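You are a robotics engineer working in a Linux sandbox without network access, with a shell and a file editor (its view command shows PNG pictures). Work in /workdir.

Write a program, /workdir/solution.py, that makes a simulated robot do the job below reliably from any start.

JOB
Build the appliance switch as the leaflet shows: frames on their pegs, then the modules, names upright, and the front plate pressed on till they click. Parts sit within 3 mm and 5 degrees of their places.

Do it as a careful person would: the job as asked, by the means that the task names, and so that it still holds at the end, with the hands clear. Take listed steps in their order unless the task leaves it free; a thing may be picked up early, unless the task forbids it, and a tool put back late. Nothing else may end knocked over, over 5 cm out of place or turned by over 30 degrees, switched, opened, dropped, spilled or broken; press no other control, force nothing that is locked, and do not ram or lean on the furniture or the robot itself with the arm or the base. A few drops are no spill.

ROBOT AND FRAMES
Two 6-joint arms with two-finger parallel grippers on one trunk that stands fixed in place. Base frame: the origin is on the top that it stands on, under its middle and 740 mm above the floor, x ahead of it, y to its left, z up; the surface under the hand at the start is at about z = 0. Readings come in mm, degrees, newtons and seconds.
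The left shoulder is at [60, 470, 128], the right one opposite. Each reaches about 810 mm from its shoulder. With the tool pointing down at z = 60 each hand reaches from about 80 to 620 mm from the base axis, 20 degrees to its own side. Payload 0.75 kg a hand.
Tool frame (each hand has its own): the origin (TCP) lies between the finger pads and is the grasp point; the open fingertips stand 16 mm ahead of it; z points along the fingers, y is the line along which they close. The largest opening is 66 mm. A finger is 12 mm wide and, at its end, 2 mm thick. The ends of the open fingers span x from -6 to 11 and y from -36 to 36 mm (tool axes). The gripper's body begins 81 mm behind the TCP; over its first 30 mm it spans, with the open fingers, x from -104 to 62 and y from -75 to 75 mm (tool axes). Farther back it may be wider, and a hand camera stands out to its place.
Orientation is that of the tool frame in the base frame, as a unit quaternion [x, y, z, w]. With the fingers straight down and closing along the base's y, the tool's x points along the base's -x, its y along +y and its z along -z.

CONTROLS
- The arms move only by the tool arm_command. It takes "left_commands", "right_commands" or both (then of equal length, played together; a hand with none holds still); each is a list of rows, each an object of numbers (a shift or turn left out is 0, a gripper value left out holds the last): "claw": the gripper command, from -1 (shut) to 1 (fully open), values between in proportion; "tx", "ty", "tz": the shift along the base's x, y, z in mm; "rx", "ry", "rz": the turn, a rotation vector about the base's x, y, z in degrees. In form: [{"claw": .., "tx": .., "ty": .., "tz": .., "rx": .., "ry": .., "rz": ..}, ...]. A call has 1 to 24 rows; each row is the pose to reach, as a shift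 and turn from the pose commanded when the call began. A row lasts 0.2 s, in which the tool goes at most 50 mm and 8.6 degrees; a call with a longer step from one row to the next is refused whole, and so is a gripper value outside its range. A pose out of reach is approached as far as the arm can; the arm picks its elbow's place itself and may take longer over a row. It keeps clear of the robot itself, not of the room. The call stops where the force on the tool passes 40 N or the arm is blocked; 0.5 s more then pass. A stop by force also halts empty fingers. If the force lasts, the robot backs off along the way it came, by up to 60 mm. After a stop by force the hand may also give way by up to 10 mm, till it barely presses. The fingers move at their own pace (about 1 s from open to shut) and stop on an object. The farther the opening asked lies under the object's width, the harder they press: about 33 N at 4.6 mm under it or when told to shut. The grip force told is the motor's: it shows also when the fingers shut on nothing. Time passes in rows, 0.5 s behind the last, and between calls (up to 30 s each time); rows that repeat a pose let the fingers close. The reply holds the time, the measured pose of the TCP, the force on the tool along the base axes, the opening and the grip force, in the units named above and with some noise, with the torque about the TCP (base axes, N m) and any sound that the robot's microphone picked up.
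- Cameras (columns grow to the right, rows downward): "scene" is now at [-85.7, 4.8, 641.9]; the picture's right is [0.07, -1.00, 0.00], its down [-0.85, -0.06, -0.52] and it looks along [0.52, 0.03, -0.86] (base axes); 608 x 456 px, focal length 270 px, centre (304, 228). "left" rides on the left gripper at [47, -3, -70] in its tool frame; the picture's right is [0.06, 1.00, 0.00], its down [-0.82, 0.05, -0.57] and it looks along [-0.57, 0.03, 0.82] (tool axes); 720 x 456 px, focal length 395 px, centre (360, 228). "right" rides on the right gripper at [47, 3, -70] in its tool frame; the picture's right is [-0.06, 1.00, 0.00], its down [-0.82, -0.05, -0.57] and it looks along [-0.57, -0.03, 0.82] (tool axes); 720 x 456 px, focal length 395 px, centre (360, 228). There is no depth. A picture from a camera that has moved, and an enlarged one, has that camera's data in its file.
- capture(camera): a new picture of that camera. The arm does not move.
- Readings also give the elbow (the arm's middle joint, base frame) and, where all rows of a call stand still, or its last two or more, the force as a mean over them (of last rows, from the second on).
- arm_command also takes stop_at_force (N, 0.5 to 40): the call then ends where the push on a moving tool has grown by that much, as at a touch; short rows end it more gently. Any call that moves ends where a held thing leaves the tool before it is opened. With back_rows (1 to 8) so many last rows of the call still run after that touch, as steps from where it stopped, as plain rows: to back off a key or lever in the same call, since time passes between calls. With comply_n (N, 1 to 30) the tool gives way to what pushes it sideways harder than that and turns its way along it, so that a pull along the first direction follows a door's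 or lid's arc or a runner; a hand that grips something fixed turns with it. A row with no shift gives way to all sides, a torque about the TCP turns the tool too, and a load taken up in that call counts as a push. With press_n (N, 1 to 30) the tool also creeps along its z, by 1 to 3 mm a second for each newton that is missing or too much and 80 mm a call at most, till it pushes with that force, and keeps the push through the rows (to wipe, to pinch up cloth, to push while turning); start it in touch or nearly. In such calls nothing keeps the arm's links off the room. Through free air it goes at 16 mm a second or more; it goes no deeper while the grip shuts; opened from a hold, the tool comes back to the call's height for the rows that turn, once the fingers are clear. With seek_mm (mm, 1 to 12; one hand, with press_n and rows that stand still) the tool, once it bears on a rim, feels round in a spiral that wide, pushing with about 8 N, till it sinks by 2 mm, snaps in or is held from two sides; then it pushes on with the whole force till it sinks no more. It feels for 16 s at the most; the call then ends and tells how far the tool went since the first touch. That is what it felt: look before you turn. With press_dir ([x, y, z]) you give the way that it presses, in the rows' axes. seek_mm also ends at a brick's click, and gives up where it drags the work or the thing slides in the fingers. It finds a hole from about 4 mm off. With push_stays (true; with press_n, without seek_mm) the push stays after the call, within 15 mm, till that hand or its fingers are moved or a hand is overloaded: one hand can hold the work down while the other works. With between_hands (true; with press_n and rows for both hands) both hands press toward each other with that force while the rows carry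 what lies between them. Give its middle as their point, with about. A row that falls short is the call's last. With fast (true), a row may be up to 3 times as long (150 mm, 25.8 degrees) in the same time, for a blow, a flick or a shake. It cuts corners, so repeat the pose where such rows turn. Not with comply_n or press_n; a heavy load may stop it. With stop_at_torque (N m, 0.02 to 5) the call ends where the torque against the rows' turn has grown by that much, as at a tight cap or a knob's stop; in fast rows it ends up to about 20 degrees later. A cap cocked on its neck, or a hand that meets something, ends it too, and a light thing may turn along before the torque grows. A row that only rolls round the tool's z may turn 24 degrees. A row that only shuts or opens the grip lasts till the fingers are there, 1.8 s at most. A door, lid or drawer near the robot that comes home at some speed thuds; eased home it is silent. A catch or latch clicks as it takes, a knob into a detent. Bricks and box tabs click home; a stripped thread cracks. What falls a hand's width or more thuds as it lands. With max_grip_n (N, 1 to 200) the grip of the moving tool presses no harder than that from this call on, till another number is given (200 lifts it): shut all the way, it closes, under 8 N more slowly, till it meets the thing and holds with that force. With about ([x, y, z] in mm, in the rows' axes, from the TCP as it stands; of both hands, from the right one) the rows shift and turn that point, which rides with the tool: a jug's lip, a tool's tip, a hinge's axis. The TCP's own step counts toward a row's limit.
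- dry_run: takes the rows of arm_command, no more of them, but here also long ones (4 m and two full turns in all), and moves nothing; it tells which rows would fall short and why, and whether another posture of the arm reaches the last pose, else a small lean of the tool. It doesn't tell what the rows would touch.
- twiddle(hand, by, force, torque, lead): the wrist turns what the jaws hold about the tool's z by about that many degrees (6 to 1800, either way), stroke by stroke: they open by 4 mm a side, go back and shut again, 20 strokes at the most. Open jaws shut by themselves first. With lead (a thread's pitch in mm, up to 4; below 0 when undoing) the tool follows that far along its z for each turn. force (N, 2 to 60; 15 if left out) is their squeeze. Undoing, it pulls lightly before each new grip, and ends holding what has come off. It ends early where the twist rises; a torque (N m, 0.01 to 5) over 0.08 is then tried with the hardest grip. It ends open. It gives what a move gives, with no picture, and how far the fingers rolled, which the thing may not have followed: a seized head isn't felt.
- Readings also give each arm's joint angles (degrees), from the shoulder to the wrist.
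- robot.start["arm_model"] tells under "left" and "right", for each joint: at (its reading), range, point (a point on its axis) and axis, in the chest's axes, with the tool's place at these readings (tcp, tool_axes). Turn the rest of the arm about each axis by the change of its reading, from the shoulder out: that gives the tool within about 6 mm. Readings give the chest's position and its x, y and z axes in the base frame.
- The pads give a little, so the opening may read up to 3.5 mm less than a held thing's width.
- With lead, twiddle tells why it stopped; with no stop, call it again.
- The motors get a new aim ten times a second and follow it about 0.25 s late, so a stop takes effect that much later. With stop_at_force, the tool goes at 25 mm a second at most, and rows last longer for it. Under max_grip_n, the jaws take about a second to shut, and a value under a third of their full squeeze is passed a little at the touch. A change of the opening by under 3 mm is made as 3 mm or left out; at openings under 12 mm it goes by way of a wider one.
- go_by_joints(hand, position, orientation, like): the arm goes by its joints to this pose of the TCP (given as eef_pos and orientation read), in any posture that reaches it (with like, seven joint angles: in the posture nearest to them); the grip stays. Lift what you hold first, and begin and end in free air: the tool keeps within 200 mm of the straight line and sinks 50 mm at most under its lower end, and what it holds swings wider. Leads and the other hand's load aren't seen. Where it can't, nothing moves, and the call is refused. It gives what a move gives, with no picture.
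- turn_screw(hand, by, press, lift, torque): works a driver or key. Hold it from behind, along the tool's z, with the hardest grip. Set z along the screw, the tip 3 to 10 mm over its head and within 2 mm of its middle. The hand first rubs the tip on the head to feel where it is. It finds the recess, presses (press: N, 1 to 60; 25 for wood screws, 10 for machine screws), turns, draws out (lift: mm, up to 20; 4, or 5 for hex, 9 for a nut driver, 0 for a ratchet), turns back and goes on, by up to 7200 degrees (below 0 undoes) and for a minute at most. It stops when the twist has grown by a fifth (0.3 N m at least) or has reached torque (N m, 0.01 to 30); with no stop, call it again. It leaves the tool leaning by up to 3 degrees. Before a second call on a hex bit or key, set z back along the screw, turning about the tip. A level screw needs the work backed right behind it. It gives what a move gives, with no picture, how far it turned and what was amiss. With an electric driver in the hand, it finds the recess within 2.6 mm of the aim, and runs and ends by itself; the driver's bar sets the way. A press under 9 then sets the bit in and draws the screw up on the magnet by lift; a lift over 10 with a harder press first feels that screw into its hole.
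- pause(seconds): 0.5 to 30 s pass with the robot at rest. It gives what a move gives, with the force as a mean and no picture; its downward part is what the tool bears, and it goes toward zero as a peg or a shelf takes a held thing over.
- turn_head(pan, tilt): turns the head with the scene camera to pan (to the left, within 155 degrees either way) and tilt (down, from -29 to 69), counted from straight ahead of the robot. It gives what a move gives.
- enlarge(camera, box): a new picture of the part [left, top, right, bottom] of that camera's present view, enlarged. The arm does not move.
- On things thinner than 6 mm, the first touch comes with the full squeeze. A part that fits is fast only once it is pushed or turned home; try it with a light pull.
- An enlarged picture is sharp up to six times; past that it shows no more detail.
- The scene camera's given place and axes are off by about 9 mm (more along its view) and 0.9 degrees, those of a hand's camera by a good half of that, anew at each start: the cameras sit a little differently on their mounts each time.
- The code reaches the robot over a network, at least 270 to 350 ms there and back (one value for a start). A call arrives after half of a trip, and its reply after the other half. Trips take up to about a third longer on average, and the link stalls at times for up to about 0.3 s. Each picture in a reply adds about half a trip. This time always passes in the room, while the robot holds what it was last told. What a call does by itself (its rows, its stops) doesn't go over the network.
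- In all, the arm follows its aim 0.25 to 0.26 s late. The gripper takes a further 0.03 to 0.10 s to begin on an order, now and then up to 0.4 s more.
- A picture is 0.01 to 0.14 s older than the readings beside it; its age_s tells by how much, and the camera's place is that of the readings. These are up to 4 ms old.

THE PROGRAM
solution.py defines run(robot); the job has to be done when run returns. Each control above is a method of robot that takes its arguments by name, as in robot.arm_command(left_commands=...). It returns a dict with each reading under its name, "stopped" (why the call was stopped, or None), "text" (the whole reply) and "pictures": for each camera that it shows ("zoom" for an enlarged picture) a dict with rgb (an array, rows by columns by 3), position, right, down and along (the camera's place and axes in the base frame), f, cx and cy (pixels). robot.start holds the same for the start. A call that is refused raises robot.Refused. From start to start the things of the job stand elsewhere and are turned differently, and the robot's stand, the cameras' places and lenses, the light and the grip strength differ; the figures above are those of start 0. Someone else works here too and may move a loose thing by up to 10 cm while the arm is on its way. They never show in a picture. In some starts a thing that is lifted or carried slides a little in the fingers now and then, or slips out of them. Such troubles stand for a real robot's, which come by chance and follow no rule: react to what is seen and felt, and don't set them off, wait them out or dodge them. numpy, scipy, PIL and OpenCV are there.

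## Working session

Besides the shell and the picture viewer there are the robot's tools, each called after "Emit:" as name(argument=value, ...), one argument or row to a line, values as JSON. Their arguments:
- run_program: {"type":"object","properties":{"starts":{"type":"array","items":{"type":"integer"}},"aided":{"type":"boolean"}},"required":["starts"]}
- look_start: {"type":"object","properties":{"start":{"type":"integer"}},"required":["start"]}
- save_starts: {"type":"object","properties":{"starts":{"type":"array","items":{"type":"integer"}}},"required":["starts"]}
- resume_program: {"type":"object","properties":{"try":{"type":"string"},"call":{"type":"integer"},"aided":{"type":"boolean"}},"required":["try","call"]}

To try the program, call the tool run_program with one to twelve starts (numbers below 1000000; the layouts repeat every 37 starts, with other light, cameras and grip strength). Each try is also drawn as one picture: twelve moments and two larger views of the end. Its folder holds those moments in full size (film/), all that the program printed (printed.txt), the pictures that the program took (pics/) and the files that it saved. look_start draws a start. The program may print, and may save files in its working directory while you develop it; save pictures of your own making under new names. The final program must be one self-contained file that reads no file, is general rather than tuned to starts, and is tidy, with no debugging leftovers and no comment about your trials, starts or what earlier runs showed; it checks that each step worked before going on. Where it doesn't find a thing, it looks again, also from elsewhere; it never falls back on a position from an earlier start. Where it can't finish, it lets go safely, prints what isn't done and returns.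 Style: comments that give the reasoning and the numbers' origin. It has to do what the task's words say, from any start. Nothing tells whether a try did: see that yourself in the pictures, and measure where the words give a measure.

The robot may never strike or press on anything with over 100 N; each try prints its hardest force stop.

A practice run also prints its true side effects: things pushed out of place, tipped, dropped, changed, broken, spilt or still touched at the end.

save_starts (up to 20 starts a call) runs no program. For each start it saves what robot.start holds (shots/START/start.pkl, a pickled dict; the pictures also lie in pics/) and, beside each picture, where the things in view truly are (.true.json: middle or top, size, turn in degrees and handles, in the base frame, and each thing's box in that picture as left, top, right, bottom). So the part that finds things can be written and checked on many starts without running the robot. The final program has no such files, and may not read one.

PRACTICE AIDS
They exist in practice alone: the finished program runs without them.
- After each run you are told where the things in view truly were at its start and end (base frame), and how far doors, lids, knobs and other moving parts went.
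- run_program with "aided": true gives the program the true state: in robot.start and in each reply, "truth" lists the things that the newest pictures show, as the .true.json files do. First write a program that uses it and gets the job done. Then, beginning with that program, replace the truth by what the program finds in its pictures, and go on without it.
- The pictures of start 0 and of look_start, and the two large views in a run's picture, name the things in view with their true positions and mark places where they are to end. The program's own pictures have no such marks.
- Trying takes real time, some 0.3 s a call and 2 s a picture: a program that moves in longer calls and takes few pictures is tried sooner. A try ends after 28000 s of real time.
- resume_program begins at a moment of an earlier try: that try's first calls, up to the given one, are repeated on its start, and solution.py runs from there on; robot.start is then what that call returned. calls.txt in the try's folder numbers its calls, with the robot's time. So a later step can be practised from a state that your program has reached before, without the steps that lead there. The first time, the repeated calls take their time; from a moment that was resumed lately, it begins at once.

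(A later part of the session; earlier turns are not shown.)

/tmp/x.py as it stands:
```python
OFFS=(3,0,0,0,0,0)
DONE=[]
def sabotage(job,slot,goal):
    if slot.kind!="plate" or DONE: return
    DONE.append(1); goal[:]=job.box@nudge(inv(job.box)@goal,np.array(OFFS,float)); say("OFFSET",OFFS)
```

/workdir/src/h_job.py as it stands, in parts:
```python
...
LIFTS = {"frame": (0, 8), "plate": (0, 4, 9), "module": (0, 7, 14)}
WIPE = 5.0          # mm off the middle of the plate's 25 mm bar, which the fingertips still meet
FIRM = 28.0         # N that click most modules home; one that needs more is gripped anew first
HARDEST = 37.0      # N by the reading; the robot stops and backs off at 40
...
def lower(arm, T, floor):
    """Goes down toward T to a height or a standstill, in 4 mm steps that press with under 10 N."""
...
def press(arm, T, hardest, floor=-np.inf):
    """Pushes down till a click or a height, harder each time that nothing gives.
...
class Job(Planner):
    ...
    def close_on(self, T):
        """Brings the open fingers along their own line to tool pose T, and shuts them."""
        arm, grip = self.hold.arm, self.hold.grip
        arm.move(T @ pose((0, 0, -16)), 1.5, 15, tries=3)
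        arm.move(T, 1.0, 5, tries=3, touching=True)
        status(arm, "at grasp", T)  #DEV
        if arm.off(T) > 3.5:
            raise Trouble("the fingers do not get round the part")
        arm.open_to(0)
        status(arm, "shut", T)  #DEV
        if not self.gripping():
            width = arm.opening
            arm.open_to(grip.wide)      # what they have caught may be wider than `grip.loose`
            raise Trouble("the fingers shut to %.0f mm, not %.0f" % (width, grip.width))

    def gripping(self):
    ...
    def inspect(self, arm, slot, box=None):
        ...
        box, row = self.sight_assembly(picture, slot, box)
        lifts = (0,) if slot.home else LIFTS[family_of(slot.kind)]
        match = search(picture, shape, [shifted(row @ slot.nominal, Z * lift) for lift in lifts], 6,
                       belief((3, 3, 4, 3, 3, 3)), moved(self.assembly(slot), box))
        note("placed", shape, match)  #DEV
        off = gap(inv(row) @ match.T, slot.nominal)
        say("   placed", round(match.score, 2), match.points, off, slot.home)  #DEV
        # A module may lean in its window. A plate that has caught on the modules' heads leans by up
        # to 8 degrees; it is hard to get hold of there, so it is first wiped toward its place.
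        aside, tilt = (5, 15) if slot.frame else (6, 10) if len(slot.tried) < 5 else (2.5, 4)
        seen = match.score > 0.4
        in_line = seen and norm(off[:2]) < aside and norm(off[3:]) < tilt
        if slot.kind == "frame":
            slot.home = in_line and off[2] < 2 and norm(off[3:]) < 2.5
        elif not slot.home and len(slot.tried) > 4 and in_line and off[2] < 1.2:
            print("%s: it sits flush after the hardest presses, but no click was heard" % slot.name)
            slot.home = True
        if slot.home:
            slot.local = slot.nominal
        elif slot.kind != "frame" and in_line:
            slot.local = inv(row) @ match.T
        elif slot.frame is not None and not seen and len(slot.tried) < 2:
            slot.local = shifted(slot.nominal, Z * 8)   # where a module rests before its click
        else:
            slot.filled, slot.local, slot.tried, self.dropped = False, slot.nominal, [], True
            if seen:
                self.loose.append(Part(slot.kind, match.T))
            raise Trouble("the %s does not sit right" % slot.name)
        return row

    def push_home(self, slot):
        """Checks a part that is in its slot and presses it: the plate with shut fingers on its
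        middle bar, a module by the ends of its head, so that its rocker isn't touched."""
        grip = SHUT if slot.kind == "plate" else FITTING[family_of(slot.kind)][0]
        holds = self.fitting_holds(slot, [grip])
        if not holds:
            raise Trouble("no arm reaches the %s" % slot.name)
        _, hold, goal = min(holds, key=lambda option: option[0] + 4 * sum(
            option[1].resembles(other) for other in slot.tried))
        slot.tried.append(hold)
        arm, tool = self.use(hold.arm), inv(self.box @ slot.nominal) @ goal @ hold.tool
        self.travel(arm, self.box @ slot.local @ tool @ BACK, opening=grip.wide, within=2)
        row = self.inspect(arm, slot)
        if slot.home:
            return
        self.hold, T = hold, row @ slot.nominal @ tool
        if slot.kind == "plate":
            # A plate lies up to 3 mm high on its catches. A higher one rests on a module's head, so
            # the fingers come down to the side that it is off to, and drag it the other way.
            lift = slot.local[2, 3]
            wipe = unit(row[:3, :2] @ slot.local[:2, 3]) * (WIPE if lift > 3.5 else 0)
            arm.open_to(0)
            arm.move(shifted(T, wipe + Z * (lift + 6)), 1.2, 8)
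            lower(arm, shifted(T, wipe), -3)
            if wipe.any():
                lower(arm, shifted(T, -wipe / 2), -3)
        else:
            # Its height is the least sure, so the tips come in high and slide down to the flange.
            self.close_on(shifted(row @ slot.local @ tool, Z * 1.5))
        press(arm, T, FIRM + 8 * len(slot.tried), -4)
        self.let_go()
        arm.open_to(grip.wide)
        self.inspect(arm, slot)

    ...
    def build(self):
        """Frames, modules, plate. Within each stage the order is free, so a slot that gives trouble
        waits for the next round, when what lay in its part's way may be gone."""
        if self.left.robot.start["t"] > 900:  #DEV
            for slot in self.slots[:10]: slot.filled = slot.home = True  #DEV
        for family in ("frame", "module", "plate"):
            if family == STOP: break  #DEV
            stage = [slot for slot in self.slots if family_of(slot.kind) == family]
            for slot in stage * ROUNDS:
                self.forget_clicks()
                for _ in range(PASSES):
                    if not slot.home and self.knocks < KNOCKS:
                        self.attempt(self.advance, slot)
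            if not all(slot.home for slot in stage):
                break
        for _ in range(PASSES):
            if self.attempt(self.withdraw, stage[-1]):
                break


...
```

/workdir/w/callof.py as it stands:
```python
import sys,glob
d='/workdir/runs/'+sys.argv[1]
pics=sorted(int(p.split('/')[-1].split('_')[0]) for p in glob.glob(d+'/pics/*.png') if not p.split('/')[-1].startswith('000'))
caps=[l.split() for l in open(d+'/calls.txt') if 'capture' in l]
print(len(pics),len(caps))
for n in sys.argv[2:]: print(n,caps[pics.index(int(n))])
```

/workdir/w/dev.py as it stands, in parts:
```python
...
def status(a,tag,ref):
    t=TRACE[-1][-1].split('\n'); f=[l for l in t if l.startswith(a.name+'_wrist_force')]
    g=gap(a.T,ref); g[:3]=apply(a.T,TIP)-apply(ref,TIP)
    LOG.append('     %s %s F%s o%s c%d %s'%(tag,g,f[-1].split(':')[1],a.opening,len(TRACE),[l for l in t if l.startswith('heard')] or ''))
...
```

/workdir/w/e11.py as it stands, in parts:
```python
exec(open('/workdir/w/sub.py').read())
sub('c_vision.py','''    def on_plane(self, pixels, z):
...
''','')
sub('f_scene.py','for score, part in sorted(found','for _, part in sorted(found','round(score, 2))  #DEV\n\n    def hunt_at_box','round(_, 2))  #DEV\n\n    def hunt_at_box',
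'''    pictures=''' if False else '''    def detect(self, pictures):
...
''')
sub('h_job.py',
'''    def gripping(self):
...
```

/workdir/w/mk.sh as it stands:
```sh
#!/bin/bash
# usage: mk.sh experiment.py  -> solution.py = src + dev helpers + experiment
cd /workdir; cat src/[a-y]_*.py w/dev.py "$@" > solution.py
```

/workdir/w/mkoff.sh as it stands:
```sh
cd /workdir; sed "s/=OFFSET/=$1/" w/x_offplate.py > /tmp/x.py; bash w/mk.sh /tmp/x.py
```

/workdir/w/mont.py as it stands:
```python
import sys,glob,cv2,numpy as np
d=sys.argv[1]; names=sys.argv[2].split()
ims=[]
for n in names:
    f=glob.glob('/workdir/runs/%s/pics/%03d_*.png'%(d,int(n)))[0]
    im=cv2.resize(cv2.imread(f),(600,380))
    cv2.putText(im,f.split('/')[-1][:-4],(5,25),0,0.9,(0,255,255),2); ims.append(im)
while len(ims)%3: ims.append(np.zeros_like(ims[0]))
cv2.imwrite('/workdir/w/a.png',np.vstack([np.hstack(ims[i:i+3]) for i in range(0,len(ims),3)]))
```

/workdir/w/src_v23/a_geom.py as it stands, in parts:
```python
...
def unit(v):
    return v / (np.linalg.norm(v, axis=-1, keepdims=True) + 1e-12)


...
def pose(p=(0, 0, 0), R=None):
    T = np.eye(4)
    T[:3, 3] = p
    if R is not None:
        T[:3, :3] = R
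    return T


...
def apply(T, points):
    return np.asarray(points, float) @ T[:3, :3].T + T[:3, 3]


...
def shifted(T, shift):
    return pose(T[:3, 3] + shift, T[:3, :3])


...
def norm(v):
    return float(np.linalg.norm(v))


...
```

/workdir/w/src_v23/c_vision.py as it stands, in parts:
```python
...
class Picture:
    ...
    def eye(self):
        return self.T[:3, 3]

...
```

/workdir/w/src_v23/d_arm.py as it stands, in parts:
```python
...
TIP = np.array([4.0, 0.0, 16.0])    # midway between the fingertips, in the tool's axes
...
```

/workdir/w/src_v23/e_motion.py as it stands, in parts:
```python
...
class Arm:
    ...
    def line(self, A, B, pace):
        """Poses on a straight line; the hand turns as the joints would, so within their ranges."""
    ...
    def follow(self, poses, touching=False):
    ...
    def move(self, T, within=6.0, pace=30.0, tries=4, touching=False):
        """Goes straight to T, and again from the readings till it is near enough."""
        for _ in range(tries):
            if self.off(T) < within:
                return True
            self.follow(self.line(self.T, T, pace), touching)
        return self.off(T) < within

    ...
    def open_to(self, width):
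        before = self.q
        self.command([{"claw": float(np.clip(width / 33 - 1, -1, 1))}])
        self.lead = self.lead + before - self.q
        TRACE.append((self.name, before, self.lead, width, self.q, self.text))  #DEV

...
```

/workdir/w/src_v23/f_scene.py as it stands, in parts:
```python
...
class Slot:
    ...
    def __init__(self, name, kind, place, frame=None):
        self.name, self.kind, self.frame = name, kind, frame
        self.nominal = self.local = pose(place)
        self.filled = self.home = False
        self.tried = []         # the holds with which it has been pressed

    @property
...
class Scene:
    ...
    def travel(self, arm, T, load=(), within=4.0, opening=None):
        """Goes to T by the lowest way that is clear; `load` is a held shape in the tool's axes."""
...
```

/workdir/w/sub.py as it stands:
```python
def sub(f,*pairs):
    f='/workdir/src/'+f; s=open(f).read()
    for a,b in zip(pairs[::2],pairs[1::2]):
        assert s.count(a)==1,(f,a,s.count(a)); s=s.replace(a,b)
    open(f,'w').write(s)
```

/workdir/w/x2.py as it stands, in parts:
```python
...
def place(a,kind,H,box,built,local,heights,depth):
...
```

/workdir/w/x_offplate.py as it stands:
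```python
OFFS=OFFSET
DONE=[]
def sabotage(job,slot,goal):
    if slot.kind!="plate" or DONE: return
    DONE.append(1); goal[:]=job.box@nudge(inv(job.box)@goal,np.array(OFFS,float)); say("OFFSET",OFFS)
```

```bash
cd /workdir; cat > /tmp/e.py <<'E'
exec(open('/workdir/w/sub.py').read())
sub('h_job.py', '''            # A plate lies up to 3 mm high on its catches. A higher one rests on a module's head, so
            # the fingers come down to the side that it is off to, and drag it the other way.
            lift = slot.local[2, 3]
            wipe = unit(row[:3, :2] @ slot.local[:2, 3]) * (WIPE if lift > 3.5 else 0)
            arm.open_to(0)
            arm.move(shifted(T, wipe + Z * (lift + 6)), 1.2, 8)
            lower(arm, shifted(T, wipe), -3)
            if wipe.any():
                lower(arm, shifted(T, -wipe / 2), -3)
''', '''            arm.open_to(0)
            # On its catches a plate lies up to 3 mm high; a higher one rests on a module's head.
            if slot.local[2, 3] > 3.5 and norm(slot.local[:2, 3]) > 1:
                return self.shove(slot, row, T)
            arm.move(shifted(T, Z * (slot.local[2, 3] + 6)), 1.2, 8)
            lower(arm, T, -3)
''')
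sub('h_job.py', '''WIPE = 5.0          # mm off the middle of the plate's 25 mm bar, which the fingertips still meet
''', '')
sub('h_job.py', "so it is first wiped toward its place.", "so it is first shoved toward its place.")
sub('h_job.py', '''    def push_home(self, slot):
''', '''    def shove(self, slot, row, T):
        """Pushes the plate toward its place by the side that stands out most, so that it drops
        round the modules. At tool pose T the shut fingers touch the middle of the seated plate."""
        arm, off = self.hold.arm, slot.local[:3, 3] * (1, 1, 0)
        side = np.sign(off) * np.eye(3)[np.abs(off).argmax()]
        # The plate is 146 mm wide. The tips go 6 mm below its edge, where the fingers stand out by
        # 5.5 mm, and aim 1 mm beyond its place, since the modules stop it there.
        out = row[:3, :3] @ side
        end = shifted(T, out * (73 + 5.5 - 1) + Z * (apply(slot.local, 73 * side)[2] - 6))
        start = shifted(end, out * (off @ side + 8))
        self.travel(arm, shifted(start, Z * 30))
        arm.move(start, 1.5, 8)
        arm.move(end, 0.8, 2, tries=2, touching=True)
        arm.move(start, 3, 5, tries=1, touching=True)
        status(arm, "shoved", end)  #DEV
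        arm.move(shifted(start, Z * 40), 6, tries=1)

    def push_home(self, slot):
''')
sub('h_job.py', '''        arm.move(start, 3, 5, tries=1, touching=True)
        status(arm, "shoved", end)  #DEV
''', '''        status(arm, "shoved", end)  #DEV
        arm.move(start, 3, 5, tries=1, touching=True)
''')
E
python3 /tmp/e.py; bash w/mkoff.sh "(3,0,0,0,0,0)"
```

```text
(no output)
```

Emit:
resume_program(
  try="030_start112",
  call=590,
)

```text
start 112: the program ran to its end; ended at 1405 s after 96 calls; force stops 0; side effects: none; picture: runs/032_start112/film.png
truly, at the start (base frame, mm): grid frame middle [136.0, 190.0, 4.0], turned -91.0 degrees; grid frame middle [429.0, 266.0, 4.0], turned -82.0 degrees; red switch module middle [400.0, -241.0, 20.0], turned -88.0 degrees; fuse module middle [114.0, -25.0, 12.0], turned 117.0 degrees; black switch module middle [323.0, -117.0, 12.0], turned -78.0 degrees; fuse module middle [166.0, -121.0, 18.0], turned -110.0 degrees; blue switch module middle [331.0, -318.0, 12.0], turned -36.0 degrees; fuse module middle [213.0, -248.0, 18.0], turned -83.0 degrees; green switch module middle [409.0, -100.0, 20.0], turned -103.0 degrees; fuse module middle [175.0, -335.0, 12.0], turned -151.0 degrees; brass front plate middle [331.0, 490.0, 8.0], turned -83.0 degrees; grid switch leaflet middle [551.0, -31.0, 133.0], turned -92.0 degrees
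truly, at the end (base frame, mm): red switch module middle [319.0, 77.0, 52.0], turned -90.0 degrees; fuse module middle [259.0, 27.0, 51.0], turned 90.0 degrees; black switch module middle [319.0, 52.0, 52.0], turned -90.0 degrees; fuse module middle [259.0, 77.0, 50.0], turned -90.0 degrees; blue switch module middle [319.0, 27.0, 52.0], turned -90.0 degrees; fuse module middle [259.0, 52.0, 51.0], turned -90.0 degrees; green switch module middle [320.0, 2.0, 52.0], turned -90.0 degrees; fuse module middle [260.0, 3.0, 51.0], turned 90.0 degrees; brass front plate middle [290.0, 40.0, 54.0], turned -90.0 degrees
The switch is built.
```

```bash
cd /workdir; sed -n '/OFFSET/,$p' runs/032_start112/log.txt | grep -v "down\| N \[.* $" | cut -c1-150; bash w/mkoff.sh "(0,3.5,0,0,0,0)"
```

```text
OFFSET (3, 0, 0, 0, 0, 0)
   held 0.72 [ 0. -0. -0. -0. -0. -0.]  #21
   box 0.76 862 [ 0.8  0.1  0.1  0.2 -0.2 -0.1]  #21
   held 0.59 [ 0. -0.  0. -0. -0. -0.]  #22
   box 0.6 756 [ 0.8  0.1  0.2  0.3 -0.3  0.1]  #22
     aligned [ 0.7  0.4 21.7  0.  -0.3  0.2] F [-4.8, 8.5, -2.2] o24.0 c41 
   box 0.81 689 [ 0.4  0.1  0.2  0.2 -0.  -0.1]  #23
   placed 0.8 204 [ 0.3  0.4  1.5 -0.3 -0.  -0. ] False  #23
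   box 0.8 925 [ 0.4  0.1  0.6  0.3  0.1 -0.1]  #24
   placed 0.82 206 [ 0.3  0.5  1.5 -0.3 -0.1 -0. ] False  #24
     28 N [ 0.9 -0.1  0.2 -0.3 -0.4  0. ] F [3.7, 1.5, 23.8] o0.0 c62 ['heard: snap']
   box 0.79 974 [ 0.7  0.3  0.6  0.2  0.1 -0.1]  #25
   placed 0.78 180 [ 0.   0.6  0.3 -0.1 -0.  -0. ] True  #25
```

Emit:
resume_program(
  try="030_start112",
  call=590,
)

```text
start 112: the program ran to its end; ended at 1441 s after 110 calls; force stops 0; side effects: none; picture: runs/033_start112/film.png
truly, at the start (base frame, mm): grid frame middle [136.0, 190.0, 4.0], turned -91.0 degrees; grid frame middle [429.0, 266.0, 4.0], turned -82.0 degrees; red switch module middle [400.0, -241.0, 20.0], turned -88.0 degrees; fuse module middle [114.0, -25.0, 12.0], turned 117.0 degrees; black switch module middle [323.0, -117.0, 12.0], turned -78.0 degrees; fuse module middle [166.0, -121.0, 18.0], turned -110.0 degrees; blue switch module middle [331.0, -318.0, 12.0], turned -36.0 degrees; fuse module middle [213.0, -248.0, 18.0], turned -83.0 degrees; green switch module middle [409.0, -100.0, 20.0], turned -103.0 degrees; fuse module middle [175.0, -335.0, 12.0], turned -151.0 degrees; brass front plate middle [331.0, 490.0, 8.0], turned -83.0 degrees; grid switch leaflet middle [551.0, -31.0, 133.0], turned -92.0 degrees
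truly, at the end (base frame, mm): red switch module middle [319.0, 77.0, 52.0], turned -90.0 degrees; fuse module middle [259.0, 27.0, 51.0], turned 90.0 degrees; black switch module middle [319.0, 52.0, 52.0], turned -90.0 degrees; fuse module middle [259.0, 77.0, 51.0], turned -90.0 degrees; blue switch module middle [319.0, 27.0, 52.0], turned -90.0 degrees; fuse module middle [259.0, 52.0, 51.0], turned -90.0 degrees; green switch module middle [320.0, 2.0, 52.0], turned -90.0 degrees; fuse module middle [260.0, 3.0, 51.0], turned 90.0 degrees; brass front plate middle [290.0, 40.0, 54.0], turned -90.0 degrees
The switch is built.
```

```bash
cd /workdir; sed -n '/OFFSET/,$p' runs/033_start112/log.txt | grep -v "down\| N \[.* $" | cut -c1-150; bash w/mkoff.sh "(-3.5,-3.5,0,0,0,0)"
```

```text
OFFSET (0, 3.5, 0, 0, 0, 0)
   held 0.72 [-0.1 -0.  -0.  -0.   0.1 -0. ]  #21
   box 0.73 866 [-0.4 -0.1  0.2  0.2  0.  -0.3]  #21
   held 0.58 [ 0.  0.  0. -0. -0.  0.]  #22
   box 0.61 759 [-0.5 -0.  -0.   0.2 -0.1 -0.4]  #22
     aligned [ 0.7 -0.1 20.1 -0.1 -0.2 -0. ] F [-0.6, -0.7, 10.7] o24.0 c43 
   box 0.6 798 [-0.9 -0.2  0.2  0.2 -0.  -0.4]  #23
   placed 0.7 383 [ 0.4  2.4  9.9 -0.6  0.1 -0.1] False  #23
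   box 0.72 865 [ 0.3  0.2  0.2  0.2  0.  -0.2]  #24
   placed 0.7 406 [ 0.3  2.4  9.9 -0.2  0.1 -0.3] False  #24
     shoved [ 1.7  0.9 -1.7 -0.2 -0.1 -0. ] F [9.7, -11.2, -0.2] o0.0 c56 
   box 0.75 854 [-0.8 -0.1  0.1  0.3  0.3 -0.2]  #25
   placed 0.9 246 [ 0.   0.4  2.  -0.2 -0.1  0. ] False  #25
     28 N [-0.1 -0.2  0.7 -0.1 -0.1 -0. ] F [-0.7, -2.0, 25.9] o0.0 c74 ['heard: snap']
   box 0.81 911 [-0.8 -0.6  0.5  0.1  0.4 -0.2]  #26
   placed 0.79 188 [-0.   0.7  0.4 -0.1  0.1  0.1] True  #26
```

Emit:
resume_program(
  try="030_start112",
  call=590,
)

```text
start 112: the program ran to its end; ended at 1481 s after 129 calls; force stops 0; side effects: none; picture: runs/034_start112/film.png
truly, at the start (base frame, mm): grid frame middle [136.0, 190.0, 4.0], turned -91.0 degrees; grid frame middle [429.0, 266.0, 4.0], turned -82.0 degrees; red switch module middle [400.0, -241.0, 20.0], turned -88.0 degrees; fuse module middle [114.0, -25.0, 12.0], turned 117.0 degrees; black switch module middle [323.0, -117.0, 12.0], turned -78.0 degrees; fuse module middle [166.0, -121.0, 18.0], turned -110.0 degrees; blue switch module middle [331.0, -318.0, 12.0], turned -36.0 degrees; fuse module middle [213.0, -248.0, 18.0], turned -83.0 degrees; green switch module middle [409.0, -100.0, 20.0], turned -103.0 degrees; fuse module middle [175.0, -335.0, 12.0], turned -151.0 degrees; brass front plate middle [331.0, 490.0, 8.0], turned -83.0 degrees; grid switch leaflet middle [551.0, -31.0, 133.0], turned -92.0 degrees
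truly, at the end (base frame, mm): grid frame middle [320.0, 40.0, 50.0], turned -90.0 degrees; grid frame middle [260.0, 40.0, 50.0], turned -90.0 degrees; red switch module middle [319.0, 77.0, 52.0], turned -90.0 degrees; fuse module middle [259.0, 27.0, 51.0], turned 90.0 degrees; black switch module middle [319.0, 52.0, 52.0], turned -90.0 degrees; fuse module middle [259.0, 77.0, 51.0], turned -90.0 degrees; blue switch module middle [319.0, 27.0, 52.0], turned -90.0 degrees; fuse module middle [259.0, 52.0, 51.0], turned -90.0 degrees; green switch module middle [320.0, 2.0, 52.0], turned -90.0 degrees; fuse module middle [260.0, 3.0, 51.0], turned 90.0 degrees; brass front plate middle [290.0, 40.0, 54.0], turned -90.0 degrees
The switch is built.
```

```bash
cd /workdir; sed -n '/OFFSET/,$p' runs/034_start112/log.txt | grep -v "down\| N \[.* $" | cut -c1-150
```

```text
OFFSET (-3.5, -3.5, 0, 0, 0, 0)
   held 0.71 [ 0. -0.  0.  0. -0. -0.]  #21
   box 0.77 836 [ 0.4  0.  -0.1  0.2 -0.3 -0. ]  #21
   held 0.62 [ 0.1 -0.   0.  -0.  -0.  -0.1]  #22
   box 0.61 773 [ 0.3  0.3 -0.1  0.2 -0.3  0.1]  #22
     aligned [ 0.5 -0.2 20.5 -0.2 -0.1  0.1] F [-2.9, 7.0, -1.6] o24.0 c41 
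   box 0.68 748 [ 0.2  0.3  0.1  0.4 -0.  -0.1]  #23
   placed 0.67 381 [-2.9 -3.4 10.  -0.2 -0.4  0.3] False  #23
   box 0.75 803 [ 0.3  0.2  0.1  0.2 -0.1 -0.1]  #24
   placed 0.71 406 [-3.  -3.5 10.1 -0.2 -0.2  0.2] False  #24
     shoved [-0.3 -0.5 -0.1 -0.  -0.  -0.2] F [-3.7, 8.9, -0.5] o0.0 c53 
   box 0.78 837 [-1.  -0.4  0.3  0.1  0.3 -0.2]  #25
   placed 0.65 405 [-3.1 -1.7 10.  -0.2 -0.   1.8] False  #25
     shoved [-0.   0.1 -0.3  0.1  0.1  0. ] F [0.5, 0.3, -3.1] o0.0 c63 
   box 0.77 936 [ 0.7  3.2  1.2  0.4 -0.   0.1]  #26
   placed 0.68 418 [ 2.2 -1.1  9.  -0.2  1.8  2.8] False  #26
     shoved [ 0.8 -0.2  0.2 -0.1 -0.1 -0.1] F [3.4, 4.2, 1.1] o0.0 c76 
   box 0.76 1016 [ 0.7  3.1  0.9  0.2 -0.   0.1]  #27
   placed 0.81 259 [ 0.2  0.5  1.7 -0.2  0.2 -0.2] False  #27
     24 N [-0.2 -0.4  0.2  0.  -0.2  0.2] F [0.4, 5.8, 24.3] o0.0 c91 ['heard: snap']
   box 0.78 1063 [0.7 3.5 1.  0.5 0.2 0. ]  #28
   placed 0.79 180 [ 0.   0.7  0.3 -0.  -0.2 -0. ] True  #28
```

```bash
cd /workdir; python3 - <<'E'
import re
exec(open('/workdir/w/sub.py').read())
s=open('src/h_job.py').read()
a=s.index('    def shove(self'); b=s.index('    def push_home(self')
new='''    def shove(self, slot, row, T):
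        """Pushes the plate in where its outline stands out most, if it does, so that it drops
        round the modules. At tool pose T the shut fingers touch the middle of the seated plate."""
        arm, options = self.hold.arm, []
        for side in (X, -X, Y, -Y):
            for along in (0, -45, 45):
                point = 73 * side + along * np.cross(Z, side)       # the plate is 146 mm square
                off = apply(slot.local, point) - point
                # A push off a side's middle turns the plate, which only a turned plate is to get.
                options.append((off @ side - abs(along) / 60, side, point, off))
        proud, side, point, off = max(options, key=rating)
        if proud < 1:
            return False
        # The tips go 6 mm below the edge. There the fingers reach out 6.5 mm along x and 3.5 mm
        # along y; they aim 0.5 mm farther, as the modules stop the plate once it has dropped.
        out = row[:3, :3] @ side
        end = shifted(T, row[:3, :3] @ (point + side * (6, 3, 0)) + Z * (off[2] - 6))
        start = shifted(end, out * (off @ side + 8))
        self.travel(arm, shifted(start, Z * 30))
        arm.move(start, 1.5, 8)
        arm.move(end, 0.8, 2, tries=2, touching=True)
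        status(arm, "shoved %s" % point, end)  #DEV
        arm.move(start, 3, 5, tries=1, touching=True)
        arm.move(shifted(start, Z * 40), 6, tries=1)
        return True

'''
open('src/h_job.py','w').write(s[:a]+new+s[b:])
sub('h_job.py','''            if slot.local[2, 3] > 3.5 and norm(slot.local[:2, 3]) > 1:
                return self.shove(slot, row, T)
''','''            if slot.local[2, 3] > 3.5 and self.shove(slot, row, T):
                return
''')
sub('h_job.py','''        press(arm, T, FIRM + 8 * len(slot.tried), -4)
''','''        slot.presses += 1
        press(arm, T, FIRM + 8 * slot.presses, -4)
''')
sub('h_job.py','(6, 10) if len(slot.tried) < 5 else','(6, 10) if len(slot.tried) < 9 else')
sub('h_job.py','elif not slot.home and len(slot.tried) > 4 and in_line','elif not slot.home and slot.presses > 3 and in_line')
sub('h_job.py','''            slot.filled, slot.local, slot.tried, self.dropped = False, slot.nominal, [], True
''','''            slot.clear()
            self.dropped = True
''')
sub('f_scene.py','''        self.nominal = self.local = pose(place)
        self.filled = self.home = False
        self.tried = []         # the holds with which it has been pressed
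''','''        self.nominal = pose(place)
        self.clear()

    def clear(self):
        self.local = self.nominal
        self.filled = self.home = False
        self.tried = []         # the holds with which the hand has come to press its part
        self.presses = 0        # how often it has pressed
''')
E
bash w/mkoff.sh "(-3.5,-3.5,0,0,0,0)"
```

```text
(no output)
```

Emit:
resume_program(
  try="030_start112",
  call=590,
)

```text
start 112: the program ran to its end; ended at 1587 s after 176 calls; force stops 0; side effects: none; picture: runs/035_start112/film.png
truly, at the start (base frame, mm): grid frame middle [136.0, 190.0, 4.0], turned -91.0 degrees; grid frame middle [429.0, 266.0, 4.0], turned -82.0 degrees; red switch module middle [400.0, -241.0, 20.0], turned -88.0 degrees; fuse module middle [114.0, -25.0, 12.0], turned 117.0 degrees; black switch module middle [323.0, -117.0, 12.0], turned -78.0 degrees; fuse module middle [166.0, -121.0, 18.0], turned -110.0 degrees; blue switch module middle [331.0, -318.0, 12.0], turned -36.0 degrees; fuse module middle [213.0, -248.0, 18.0], turned -83.0 degrees; green switch module middle [409.0, -100.0, 20.0], turned -103.0 degrees; fuse module middle [175.0, -335.0, 12.0], turned -151.0 degrees; brass front plate middle [331.0, 490.0, 8.0], turned -83.0 degrees; grid switch leaflet middle [551.0, -31.0, 133.0], turned -92.0 degrees
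truly, at the end (base frame, mm): red switch module middle [319.0, 77.0, 52.0], turned -90.0 degrees; fuse module middle [259.0, 27.0, 51.0], turned 90.0 degrees; black switch module middle [319.0, 52.0, 52.0], turned -90.0 degrees; fuse module middle [259.0, 77.0, 51.0], turned -90.0 degrees; blue switch module middle [319.0, 27.0, 52.0], turned -90.0 degrees; fuse module middle [259.0, 52.0, 51.0], turned -90.0 degrees; green switch module middle [320.0, 2.0, 52.0], turned -90.0 degrees; fuse module middle [260.0, 2.0, 51.0], turned 90.0 degrees; brass front plate middle [290.0, 40.0, 54.0], turned -90.0 degrees
The switch is built.
```

```bash
cd /workdir; sed -n '/OFFSET/,$p' runs/035_start112/log.txt | grep -v "down\| N \[.* $\|box \|held" | cut -c1-150; bash w/mkoff.sh "(0,0,0,0,0,3.5)"
```

```text
OFFSET (-3.5, -3.5, 0, 0, 0, 0)
     aligned [ 0.3  0.3 19.2 -0.   0.2 -0. ] F [-1.4, 3.3, -1.9] o24.0 c39 
   placed 0.68 379 [-3.2 -3.7  9.9 -0.4 -0.2 -0.2] False  #23
   placed 0.71 409 [-3.4 -3.8  9.9  0.1 -0.1 -0.4] False  #24
     shoved [  0. -73.   0.] [-2.1 -0.4  0.3 -0.2  0.3 -0.1] F [-3.6, 6.7, 0.1] o0.0 c53 
   placed 0.68 408 [-3.2 -2.8 10.  -0.1 -0.4  0.1] False  #25
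     shoved [-73.  -0.   0.] [ 0.5  1.8 -0.8  0.5  0.1  0.2] F [2.3, -2.6, -2.6] o0.0 c63 
   placed 0.72 422 [-0.7 -3.   9.8  0.1 -0.1 -0.4] False  #26
     shoved [  0. -73.   0.] [-2.1  1.5  1.   0.2  0.   0.2] F [-3.4, -9.1, -0.5] o0.0 c76 
   placed 0.71 427 [-0.9 -2.7  9.7  0.  -0.2 -0.8] False  #27
     shoved [  0. -73.   0.] [-2.   0.5 -0.7  0.2 -0.   0.3] F [0.8, 3.4, 2.6] o0.0 c85 
   placed 0.69 427 [-1.  -2.5  9.7  0.4 -0.2 -0.5] False  #28
     shoved [  0. -73.   0.] [-1.5  1.5  0.3  0.1  0.2  0. ] F [2.6, 10.2, -0.2] o0.0 c97 
   placed 0.69 426 [-1.  -2.2  9.8  0.3 -0.5 -0.4] False  #29
     shoved [  0. -73.   0.] [-2.1  0.6 -0.6 -0.2  0.2  0.3] F [2.6, 10.2, -0.9] o0.0 c107 
   placed 0.65 410 [-1.3 -2.3  9.9 -0.2 -0.1 -0.5] False  #30
     shoved [  0. -73.   0.] [0.6 1.1 0.5 0.1 0.  0.4] F [-1.6, 8.8, 0.2] o0.0 c119 
   placed 0.8 213 [-0.1  0.5  1.7 -0.5  0.1 -0.2] False  #31
     28 N [-0.   0.8 -0.   0.1 -0.4 -0.2] F [2.6, -1.6, 26.7] o0.0 c135 ['heard: snap']
   placed 0.78 215 [-0.1  0.5  0.3 -0.1  0.1 -0.2] True  #32
```

Emit:
resume_program(
  try="030_start112",
  call=590,
)

```text
start 112: the program ran to its end; ended at 1398 s after 92 calls; force stops 0; side effects: none; picture: runs/036_start112/film.png
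truly, at the start (base frame, mm): grid frame middle [136.0, 190.0, 4.0], turned -91.0 degrees; grid frame middle [429.0, 266.0, 4.0], turned -82.0 degrees; red switch module middle [400.0, -241.0, 20.0], turned -88.0 degrees; fuse module middle [114.0, -25.0, 12.0], turned 117.0 degrees; black switch module middle [323.0, -117.0, 12.0], turned -78.0 degrees; fuse module middle [166.0, -121.0, 18.0], turned -110.0 degrees; blue switch module middle [331.0, -318.0, 12.0], turned -36.0 degrees; fuse module middle [213.0, -248.0, 18.0], turned -83.0 degrees; green switch module middle [409.0, -100.0, 20.0], turned -103.0 degrees; fuse module middle [175.0, -335.0, 12.0], turned -151.0 degrees; brass front plate middle [331.0, 490.0, 8.0], turned -83.0 degrees; grid switch leaflet middle [551.0, -31.0, 133.0], turned -92.0 degrees
truly, at the end (base frame, mm): red switch module middle [319.0, 77.0, 52.0], turned -90.0 degrees; fuse module middle [259.0, 27.0, 51.0], turned 90.0 degrees; black switch module middle [319.0, 52.0, 52.0], turned -90.0 degrees; fuse module middle [259.0, 77.0, 51.0], turned -90.0 degrees; blue switch module middle [319.0, 27.0, 52.0], turned -90.0 degrees; fuse module middle [259.0, 52.0, 51.0], turned -90.0 degrees; green switch module middle [320.0, 2.0, 52.0], turned -90.0 degrees; fuse module middle [260.0, 3.0, 51.0], turned 90.0 degrees; brass front plate middle [290.0, 40.0, 54.0], turned -90.0 degrees
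The switch is built.
```

```bash
cd /workdir; sed -n '/OFFSET/,$p' runs/036_start112/log.txt | grep -v "down\| N \[.* $\|box \|held" | cut -c1-150; bash w/mkoff.sh "(4,0,0,0,0,0)"
```

```text
OFFSET (0, 0, 0, 0, 0, 3.5)
     aligned [-0.  -0.4 18.9  0.1 -0.1 -0.3] F [-1.0, 0.0, -2.3] o24.0 c39 
   placed 0.79 203 [-0.2  0.4  1.5 -0.3 -0.1 -0.2] False  #23
   placed 0.79 222 [-0.2  0.5  1.5 -0.5 -0.1 -0.3] False  #24
     28 N [ 0.   0.5  0.7 -0.3 -0.3  0. ] F [2.2, -3.4, 30.0] o0.0 c58 ['heard: snap']
   placed 0.78 225 [ 0.   0.7  0.3 -0.4  0.  -0.2] True  #25
```

Emit:
resume_program(
  try="030_start112",
  call=590,
)

```text
start 112: the program ran to its end; ended at 1437 s after 111 calls; force stops 0; side effects: none; picture: runs/037_start112/film.png
truly, at the start (base frame, mm): grid frame middle [136.0, 190.0, 4.0], turned -91.0 degrees; grid frame middle [429.0, 266.0, 4.0], turned -82.0 degrees; red switch module middle [400.0, -241.0, 20.0], turned -88.0 degrees; fuse module middle [114.0, -25.0, 12.0], turned 117.0 degrees; black switch module middle [323.0, -117.0, 12.0], turned -78.0 degrees; fuse module middle [166.0, -121.0, 18.0], turned -110.0 degrees; blue switch module middle [331.0, -318.0, 12.0], turned -36.0 degrees; fuse module middle [213.0, -248.0, 18.0], turned -83.0 degrees; green switch module middle [409.0, -100.0, 20.0], turned -103.0 degrees; fuse module middle [175.0, -335.0, 12.0], turned -151.0 degrees; brass front plate middle [331.0, 490.0, 8.0], turned -83.0 degrees; grid switch leaflet middle [551.0, -31.0, 133.0], turned -92.0 degrees
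truly, at the end (base frame, mm): red switch module middle [319.0, 77.0, 52.0], turned -90.0 degrees; fuse module middle [259.0, 27.0, 51.0], turned 90.0 degrees; black switch module middle [319.0, 52.0, 52.0], turned -90.0 degrees; fuse module middle [259.0, 77.0, 50.0], turned -90.0 degrees; blue switch module middle [319.0, 27.0, 52.0], turned -90.0 degrees; fuse module middle [259.0, 52.0, 51.0], turned -90.0 degrees; green switch module middle [320.0, 2.0, 52.0], turned -90.0 degrees; fuse module middle [260.0, 3.0, 51.0], turned 90.0 degrees; brass front plate middle [290.0, 40.0, 54.0], turned -90.0 degrees
The switch is built.
```

```bash
cd /workdir; sed -n '/OFFSET/,$p' runs/037_start112/log.txt | grep -v "down\| N \[.* $\|box \|held" | cut -c1-150; python3 w/mont.py 030_start118 "307 312 321 330 360 366 371 387 389"
```

```text
OFFSET (4, 0, 0, 0, 0, 0)
     aligned [ 0.9  0.2 19.5 -0.1 -0.3 -0.2] F [-4.4, 8.3, -2.0] o24.0 c43 
   placed 0.84 340 [ 2.1 -0.   5.8 -0.1  4.4  0. ] False  #23
   placed 0.84 387 [ 1.9 -0.2  6.3 -0.3  5.   0.1] False  #24
     shoved [73.  0.  0.] [-1.3 -0.7 -2.   0.   0.   0.2] F [5.5, -12.4, -1.1] o0.0 c58 
   placed 0.9 244 [ 0.   0.4  1.9 -0.2 -0.1 -0. ] False  #25
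     28 N [ 0.5 -0.2  0.6 -0.5 -0.  -0. ] F [1.8, -4.9, 24.7] o0.0 c75 ['heard: snap']
   placed 0.79 175 [ 0.1  0.6  0.4 -0.1 -0.   0. ] True  #26
```

View /workdir/w/a.png

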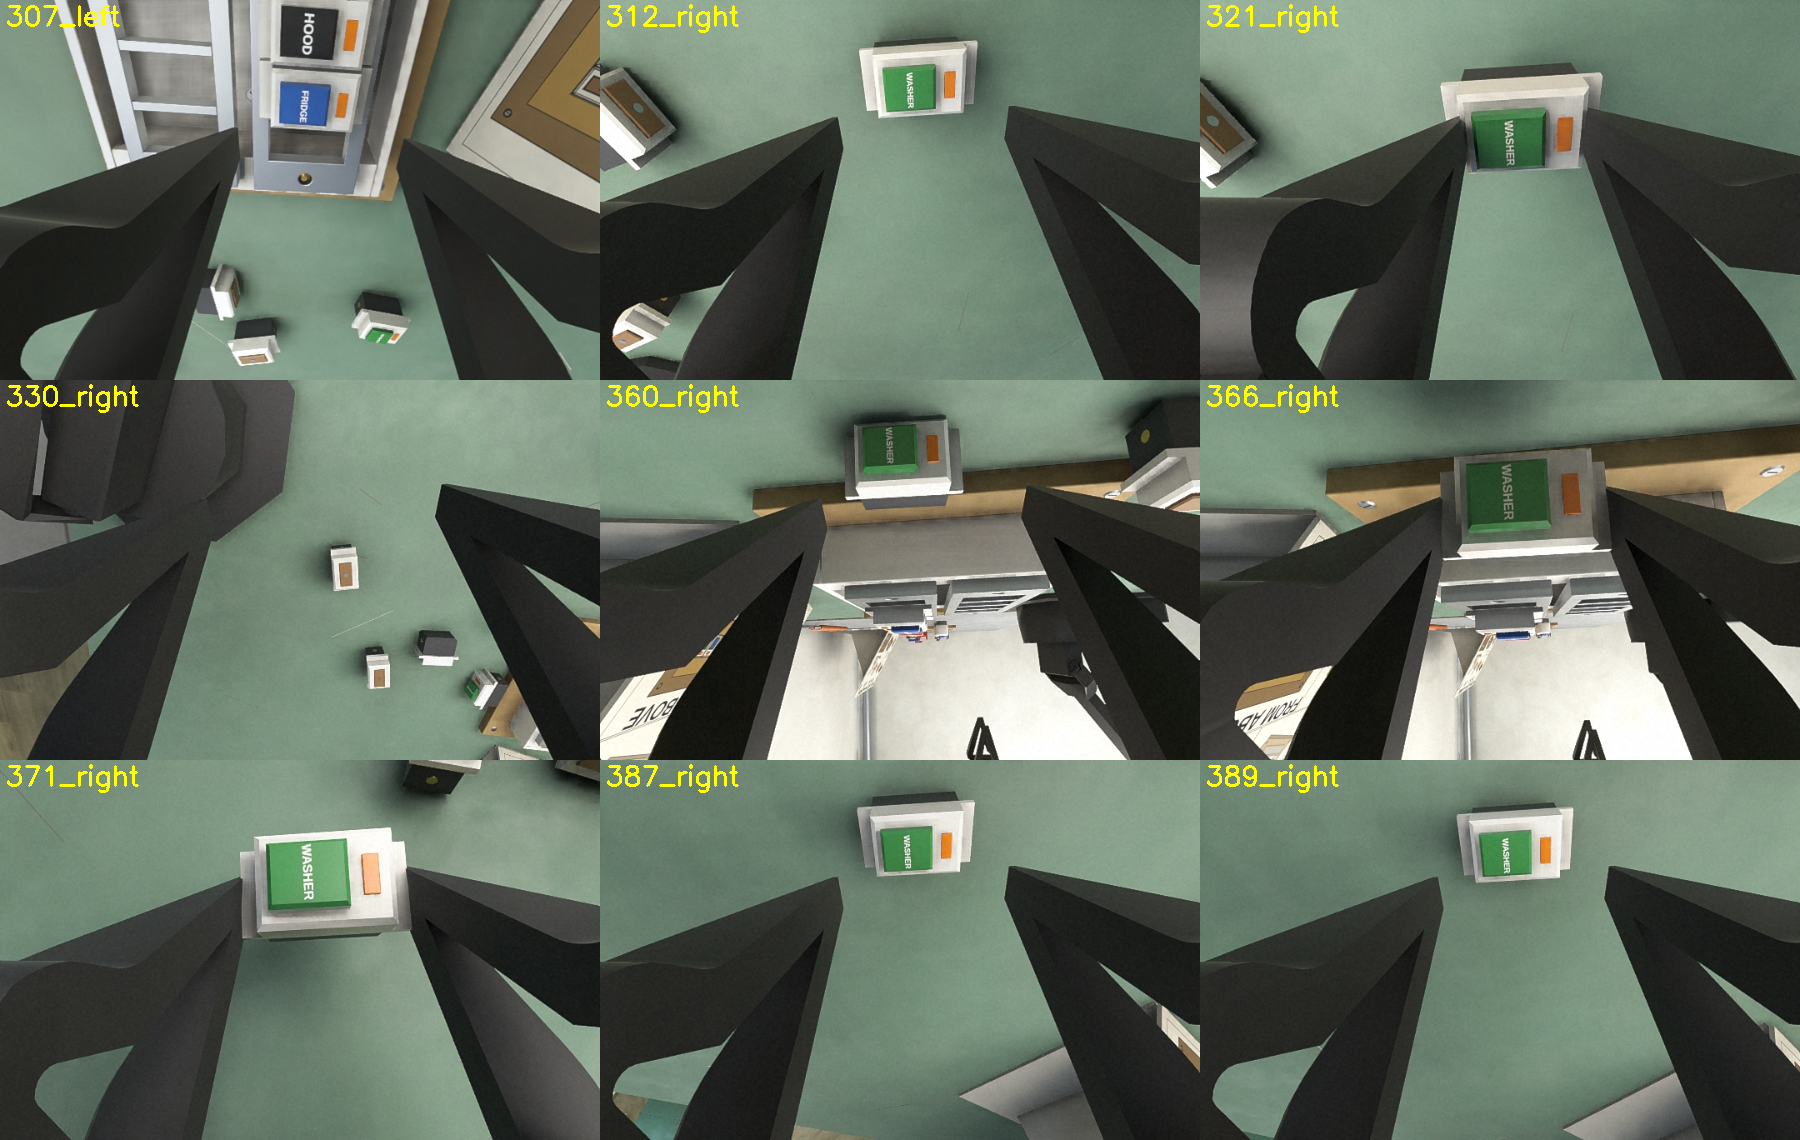

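```bash
cd /workdir; python3 - <<'E'
exec(open('/workdir/w/sub.py').read())
sub('h_job.py','''        arm.move(end, 0.8, 2, tries=2, touching=True)
''','''        for beyond in range(5):     # the soft arm lags under load; 4 mm make less than 10 N
            arm.follow(arm.line(arm.T, shifted(end, -out * beyond), 2), touching=True)
            if (apply(arm.T, TIP) - apply(end, TIP)) @ out < 0.3:
                break
''')
E
bash w/mkoff.sh "(-3.5,-3.5,0,0,0,0)"
```

```text
(no output)
```

Emit:
resume_program(
  try="030_start112",
  call=590,
)

```text
start 112: the program ran to its end; ended at 1406 s after 95 calls; force stops 0; side effects: none; picture: runs/038_start112/film.png
truly, at the start (base frame, mm): grid frame middle [136.0, 190.0, 4.0], turned -91.0 degrees; grid frame middle [429.0, 266.0, 4.0], turned -82.0 degrees; red switch module middle [400.0, -241.0, 20.0], turned -88.0 degrees; fuse module middle [114.0, -25.0, 12.0], turned 117.0 degrees; black switch module middle [323.0, -117.0, 12.0], turned -78.0 degrees; fuse module middle [166.0, -121.0, 18.0], turned -110.0 degrees; blue switch module middle [331.0, -318.0, 12.0], turned -36.0 degrees; fuse module middle [213.0, -248.0, 18.0], turned -83.0 degrees; green switch module middle [409.0, -100.0, 20.0], turned -103.0 degrees; fuse module middle [175.0, -335.0, 12.0], turned -151.0 degrees; brass front plate middle [331.0, 490.0, 8.0], turned -83.0 degrees; grid switch leaflet middle [551.0, -31.0, 133.0], turned -92.0 degrees
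truly, at the end (base frame, mm): red switch module middle [319.0, 77.0, 52.0], turned -90.0 degrees; fuse module middle [259.0, 27.0, 51.0], turned 90.0 degrees; black switch module middle [319.0, 52.0, 52.0], turned -90.0 degrees; fuse module middle [259.0, 77.0, 51.0], turned -90.0 degrees; blue switch module middle [319.0, 27.0, 52.0], turned -90.0 degrees; fuse module middle [259.0, 52.0, 51.0], turned -90.0 degrees; green switch module middle [320.0, 2.0, 52.0], turned -90.0 degrees; fuse module middle [260.0, 3.0, 51.0], turned 90.0 degrees; brass front plate middle [290.0, 40.0, 54.0], turned -90.0 degrees
The switch is built.
```

```bash
cd /workdir; sed -n '/OFFSET/,$p' runs/038_start112/log.txt | grep -v "down\| N \[.* $\|box \|held" | cut -c1-150; bash w/mkoff.sh "(1,2,0,0,0,6)"
```

```text
OFFSET (-3.5, -3.5, 0, 0, 0, 0)
     aligned [-0.2  0.3 18.3  0.1  0.2 -0.1] F [0.4, -2.1, -5.0] o24.0 c41 
   placed 0.81 212 [ 0.1  0.3  1.6 -0.5 -0.1  0.4] False  #23
   placed 0.8 185 [ 0.   0.4  1.4 -0.2 -0.3  0.2] False  #24
     28 N [ 1.1  0.8  0.2 -0.2 -0.2  0. ] F [6.7, 1.4, 27.8] o0.0 c61 ['heard: snap']
   placed 0.77 176 [-0.1  0.6  0.4 -0.1 -0.1  0.2] True  #25
```

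Emit:
resume_program(
  try="030_start112",
  call=590,
)

```text
start 112: the program ran to its end; ended at 1439 s after 109 calls; force stops 0; side effects: none; picture: runs/039_start112/film.png
truly, at the start (base frame, mm): grid frame middle [136.0, 190.0, 4.0], turned -91.0 degrees; grid frame middle [429.0, 266.0, 4.0], turned -82.0 degrees; red switch module middle [400.0, -241.0, 20.0], turned -88.0 degrees; fuse module middle [114.0, -25.0, 12.0], turned 117.0 degrees; black switch module middle [323.0, -117.0, 12.0], turned -78.0 degrees; fuse module middle [166.0, -121.0, 18.0], turned -110.0 degrees; blue switch module middle [331.0, -318.0, 12.0], turned -36.0 degrees; fuse module middle [213.0, -248.0, 18.0], turned -83.0 degrees; green switch module middle [409.0, -100.0, 20.0], turned -103.0 degrees; fuse module middle [175.0, -335.0, 12.0], turned -151.0 degrees; brass front plate middle [331.0, 490.0, 8.0], turned -83.0 degrees; grid switch leaflet middle [551.0, -31.0, 133.0], turned -92.0 degrees
truly, at the end (base frame, mm): red switch module middle [319.0, 77.0, 52.0], turned -90.0 degrees; fuse module middle [259.0, 27.0, 51.0], turned 90.0 degrees; black switch module middle [319.0, 52.0, 52.0], turned -90.0 degrees; fuse module middle [259.0, 77.0, 51.0], turned -90.0 degrees; blue switch module middle [319.0, 27.0, 52.0], turned -90.0 degrees; fuse module middle [259.0, 52.0, 51.0], turned -90.0 degrees; green switch module middle [320.0, 2.0, 52.0], turned -90.0 degrees; fuse module middle [260.0, 3.0, 51.0], turned 90.0 degrees; brass front plate middle [290.0, 40.0, 54.0], turned -90.0 degrees
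The switch is built.
```

```bash
cd /workdir; sed -n '/OFFSET/,$p' runs/039_start112/log.txt | grep -v "down\| N \[.* $\|box \|held" | cut -c1-150; ls runs/030_start116/pics/*.png | sed 's/.*\///;s/.png//;s/_right/r/;s/_left/l/' | sort -n | tail -12 | tr '\n' ' '
```

```text
OFFSET (1, 2, 0, 0, 0, 6)
     aligned [-0.3  0.1 19.4 -0.1  0.   0. ] F [-3.8, 6.6, -1.6] o24.0 c38 
   placed 0.74 315 [ 1.6  0.1  5.8 -0.1  4.4  1.2] False  #23
   placed 0.78 360 [ 1.4  0.   6.2 -0.1  5.   1.2] False  #24
     shoved [ 73. -45.   0.] [-0.7  0.  -1.6 -0.2  0.   0. ] F [5.3, -18.2, -0.3] o0.0 c50 
   placed 0.91 246 [-0.2  0.4  1.7 -0.3  0.1 -0.1] False  #25
     32 N [ 0.2 -0.2  0.6 -0.2 -0.2 -0.1] F [2.7, -3.0, 27.7] o0.0 c73 ['heard: snap']
   placed 0.79 187 [ 0.   0.6  0.4 -0.3  0.  -0.1] True  #26
483r 490r 494r 497r 521r 527l 534l 538l 542l 554l 559l 580l 
```

```bash
cd /workdir; grep -n "beyond" src/h_job.py; python3 w/callof.py 030_start116 521; grep -n 'start\["t"\] > 900' src/h_job.py; sed -i 's/start\["t"\] > 900/start["t"] > 800/' src/h_job.py; bash w/mkoff.sh "(0,-5,0,0,0,0)"
```

```text
300:        for beyond in range(5):     # the soft arm lags under load; 4 mm make less than 10 N
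301:            arm.follow(arm.line(arm.T, shifted(end, -out * beyond), 2), touching=True)
92 92
521 ['469', '861.5', 's', 'capture']
408:        if self.left.robot.start["t"] > 900:  #DEV
```

Emit:
resume_program(
  try="030_start112",
  call=590,
)

```text
start 112: the program ran to its end; ended at 1441 s after 108 calls; force stops 0; side effects: none; picture: runs/040_start112/film.png
truly, at the start (base frame, mm): grid frame middle [136.0, 190.0, 4.0], turned -91.0 degrees; grid frame middle [429.0, 266.0, 4.0], turned -82.0 degrees; red switch module middle [400.0, -241.0, 20.0], turned -88.0 degrees; fuse module middle [114.0, -25.0, 12.0], turned 117.0 degrees; black switch module middle [323.0, -117.0, 12.0], turned -78.0 degrees; fuse module middle [166.0, -121.0, 18.0], turned -110.0 degrees; blue switch module middle [331.0, -318.0, 12.0], turned -36.0 degrees; fuse module middle [213.0, -248.0, 18.0], turned -83.0 degrees; green switch module middle [409.0, -100.0, 20.0], turned -103.0 degrees; fuse module middle [175.0, -335.0, 12.0], turned -151.0 degrees; brass front plate middle [331.0, 490.0, 8.0], turned -83.0 degrees; grid switch leaflet middle [551.0, -31.0, 133.0], turned -92.0 degrees
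truly, at the end (base frame, mm): red switch module middle [319.0, 77.0, 52.0], turned -90.0 degrees; fuse module middle [259.0, 27.0, 51.0], turned 90.0 degrees; black switch module middle [319.0, 52.0, 52.0], turned -90.0 degrees; fuse module middle [259.0, 77.0, 51.0], turned -90.0 degrees; blue switch module middle [319.0, 27.0, 52.0], turned -90.0 degrees; fuse module middle [259.0, 52.0, 51.0], turned -90.0 degrees; green switch module middle [320.0, 2.0, 52.0], turned -90.0 degrees; fuse module middle [260.0, 3.0, 51.0], turned 90.0 degrees; brass front plate middle [290.0, 40.0, 54.0], turned -90.0 degrees
The switch is built.
```

```bash
cd /workdir; d=$(ls -d runs/0*_start112 | tail -1); echo $d; sed -n '/OFFSET/,$p' $d/log.txt | grep -v "down\| N \[.* $\|box \|held" | cut -c1-150; bash w/mkoff.sh "(0,5,0,0,0,0)"
```

```text
runs/040_start112
OFFSET (0, -5, 0, 0, 0, 0)
     aligned [-0.4 -0.  18.8  0.1 -0.1 -0.5] F [-2.0, 5.5, -4.7] o24.0 c39 
   placed 0.68 376 [ 0.2 -2.5 10.  -0.8 -0.5 -0.7] False  #23
   placed 0.67 407 [-0.  -2.6  9.9 -0.1 -0.1 -1. ] False  #24
     shoved [ 45. -73.   0.] [ 1.  -0.2  1.3 -0.  -0.  -0.4] F [-4.0, 9.8, 0.5] o0.0 c53 
   placed 0.81 246 [ 0.1  0.4  1.8 -0.2  0.   0.2] False  #25
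     28 N [ 0.4 -0.3  0.8 -0.3 -0.   0. ] F [-0.2, -1.4, 24.7] o0.0 c72 ['heard: snap']
   placed 0.79 180 [ 0.   0.6  0.4 -0.2  0.   0.1] True  #26
```

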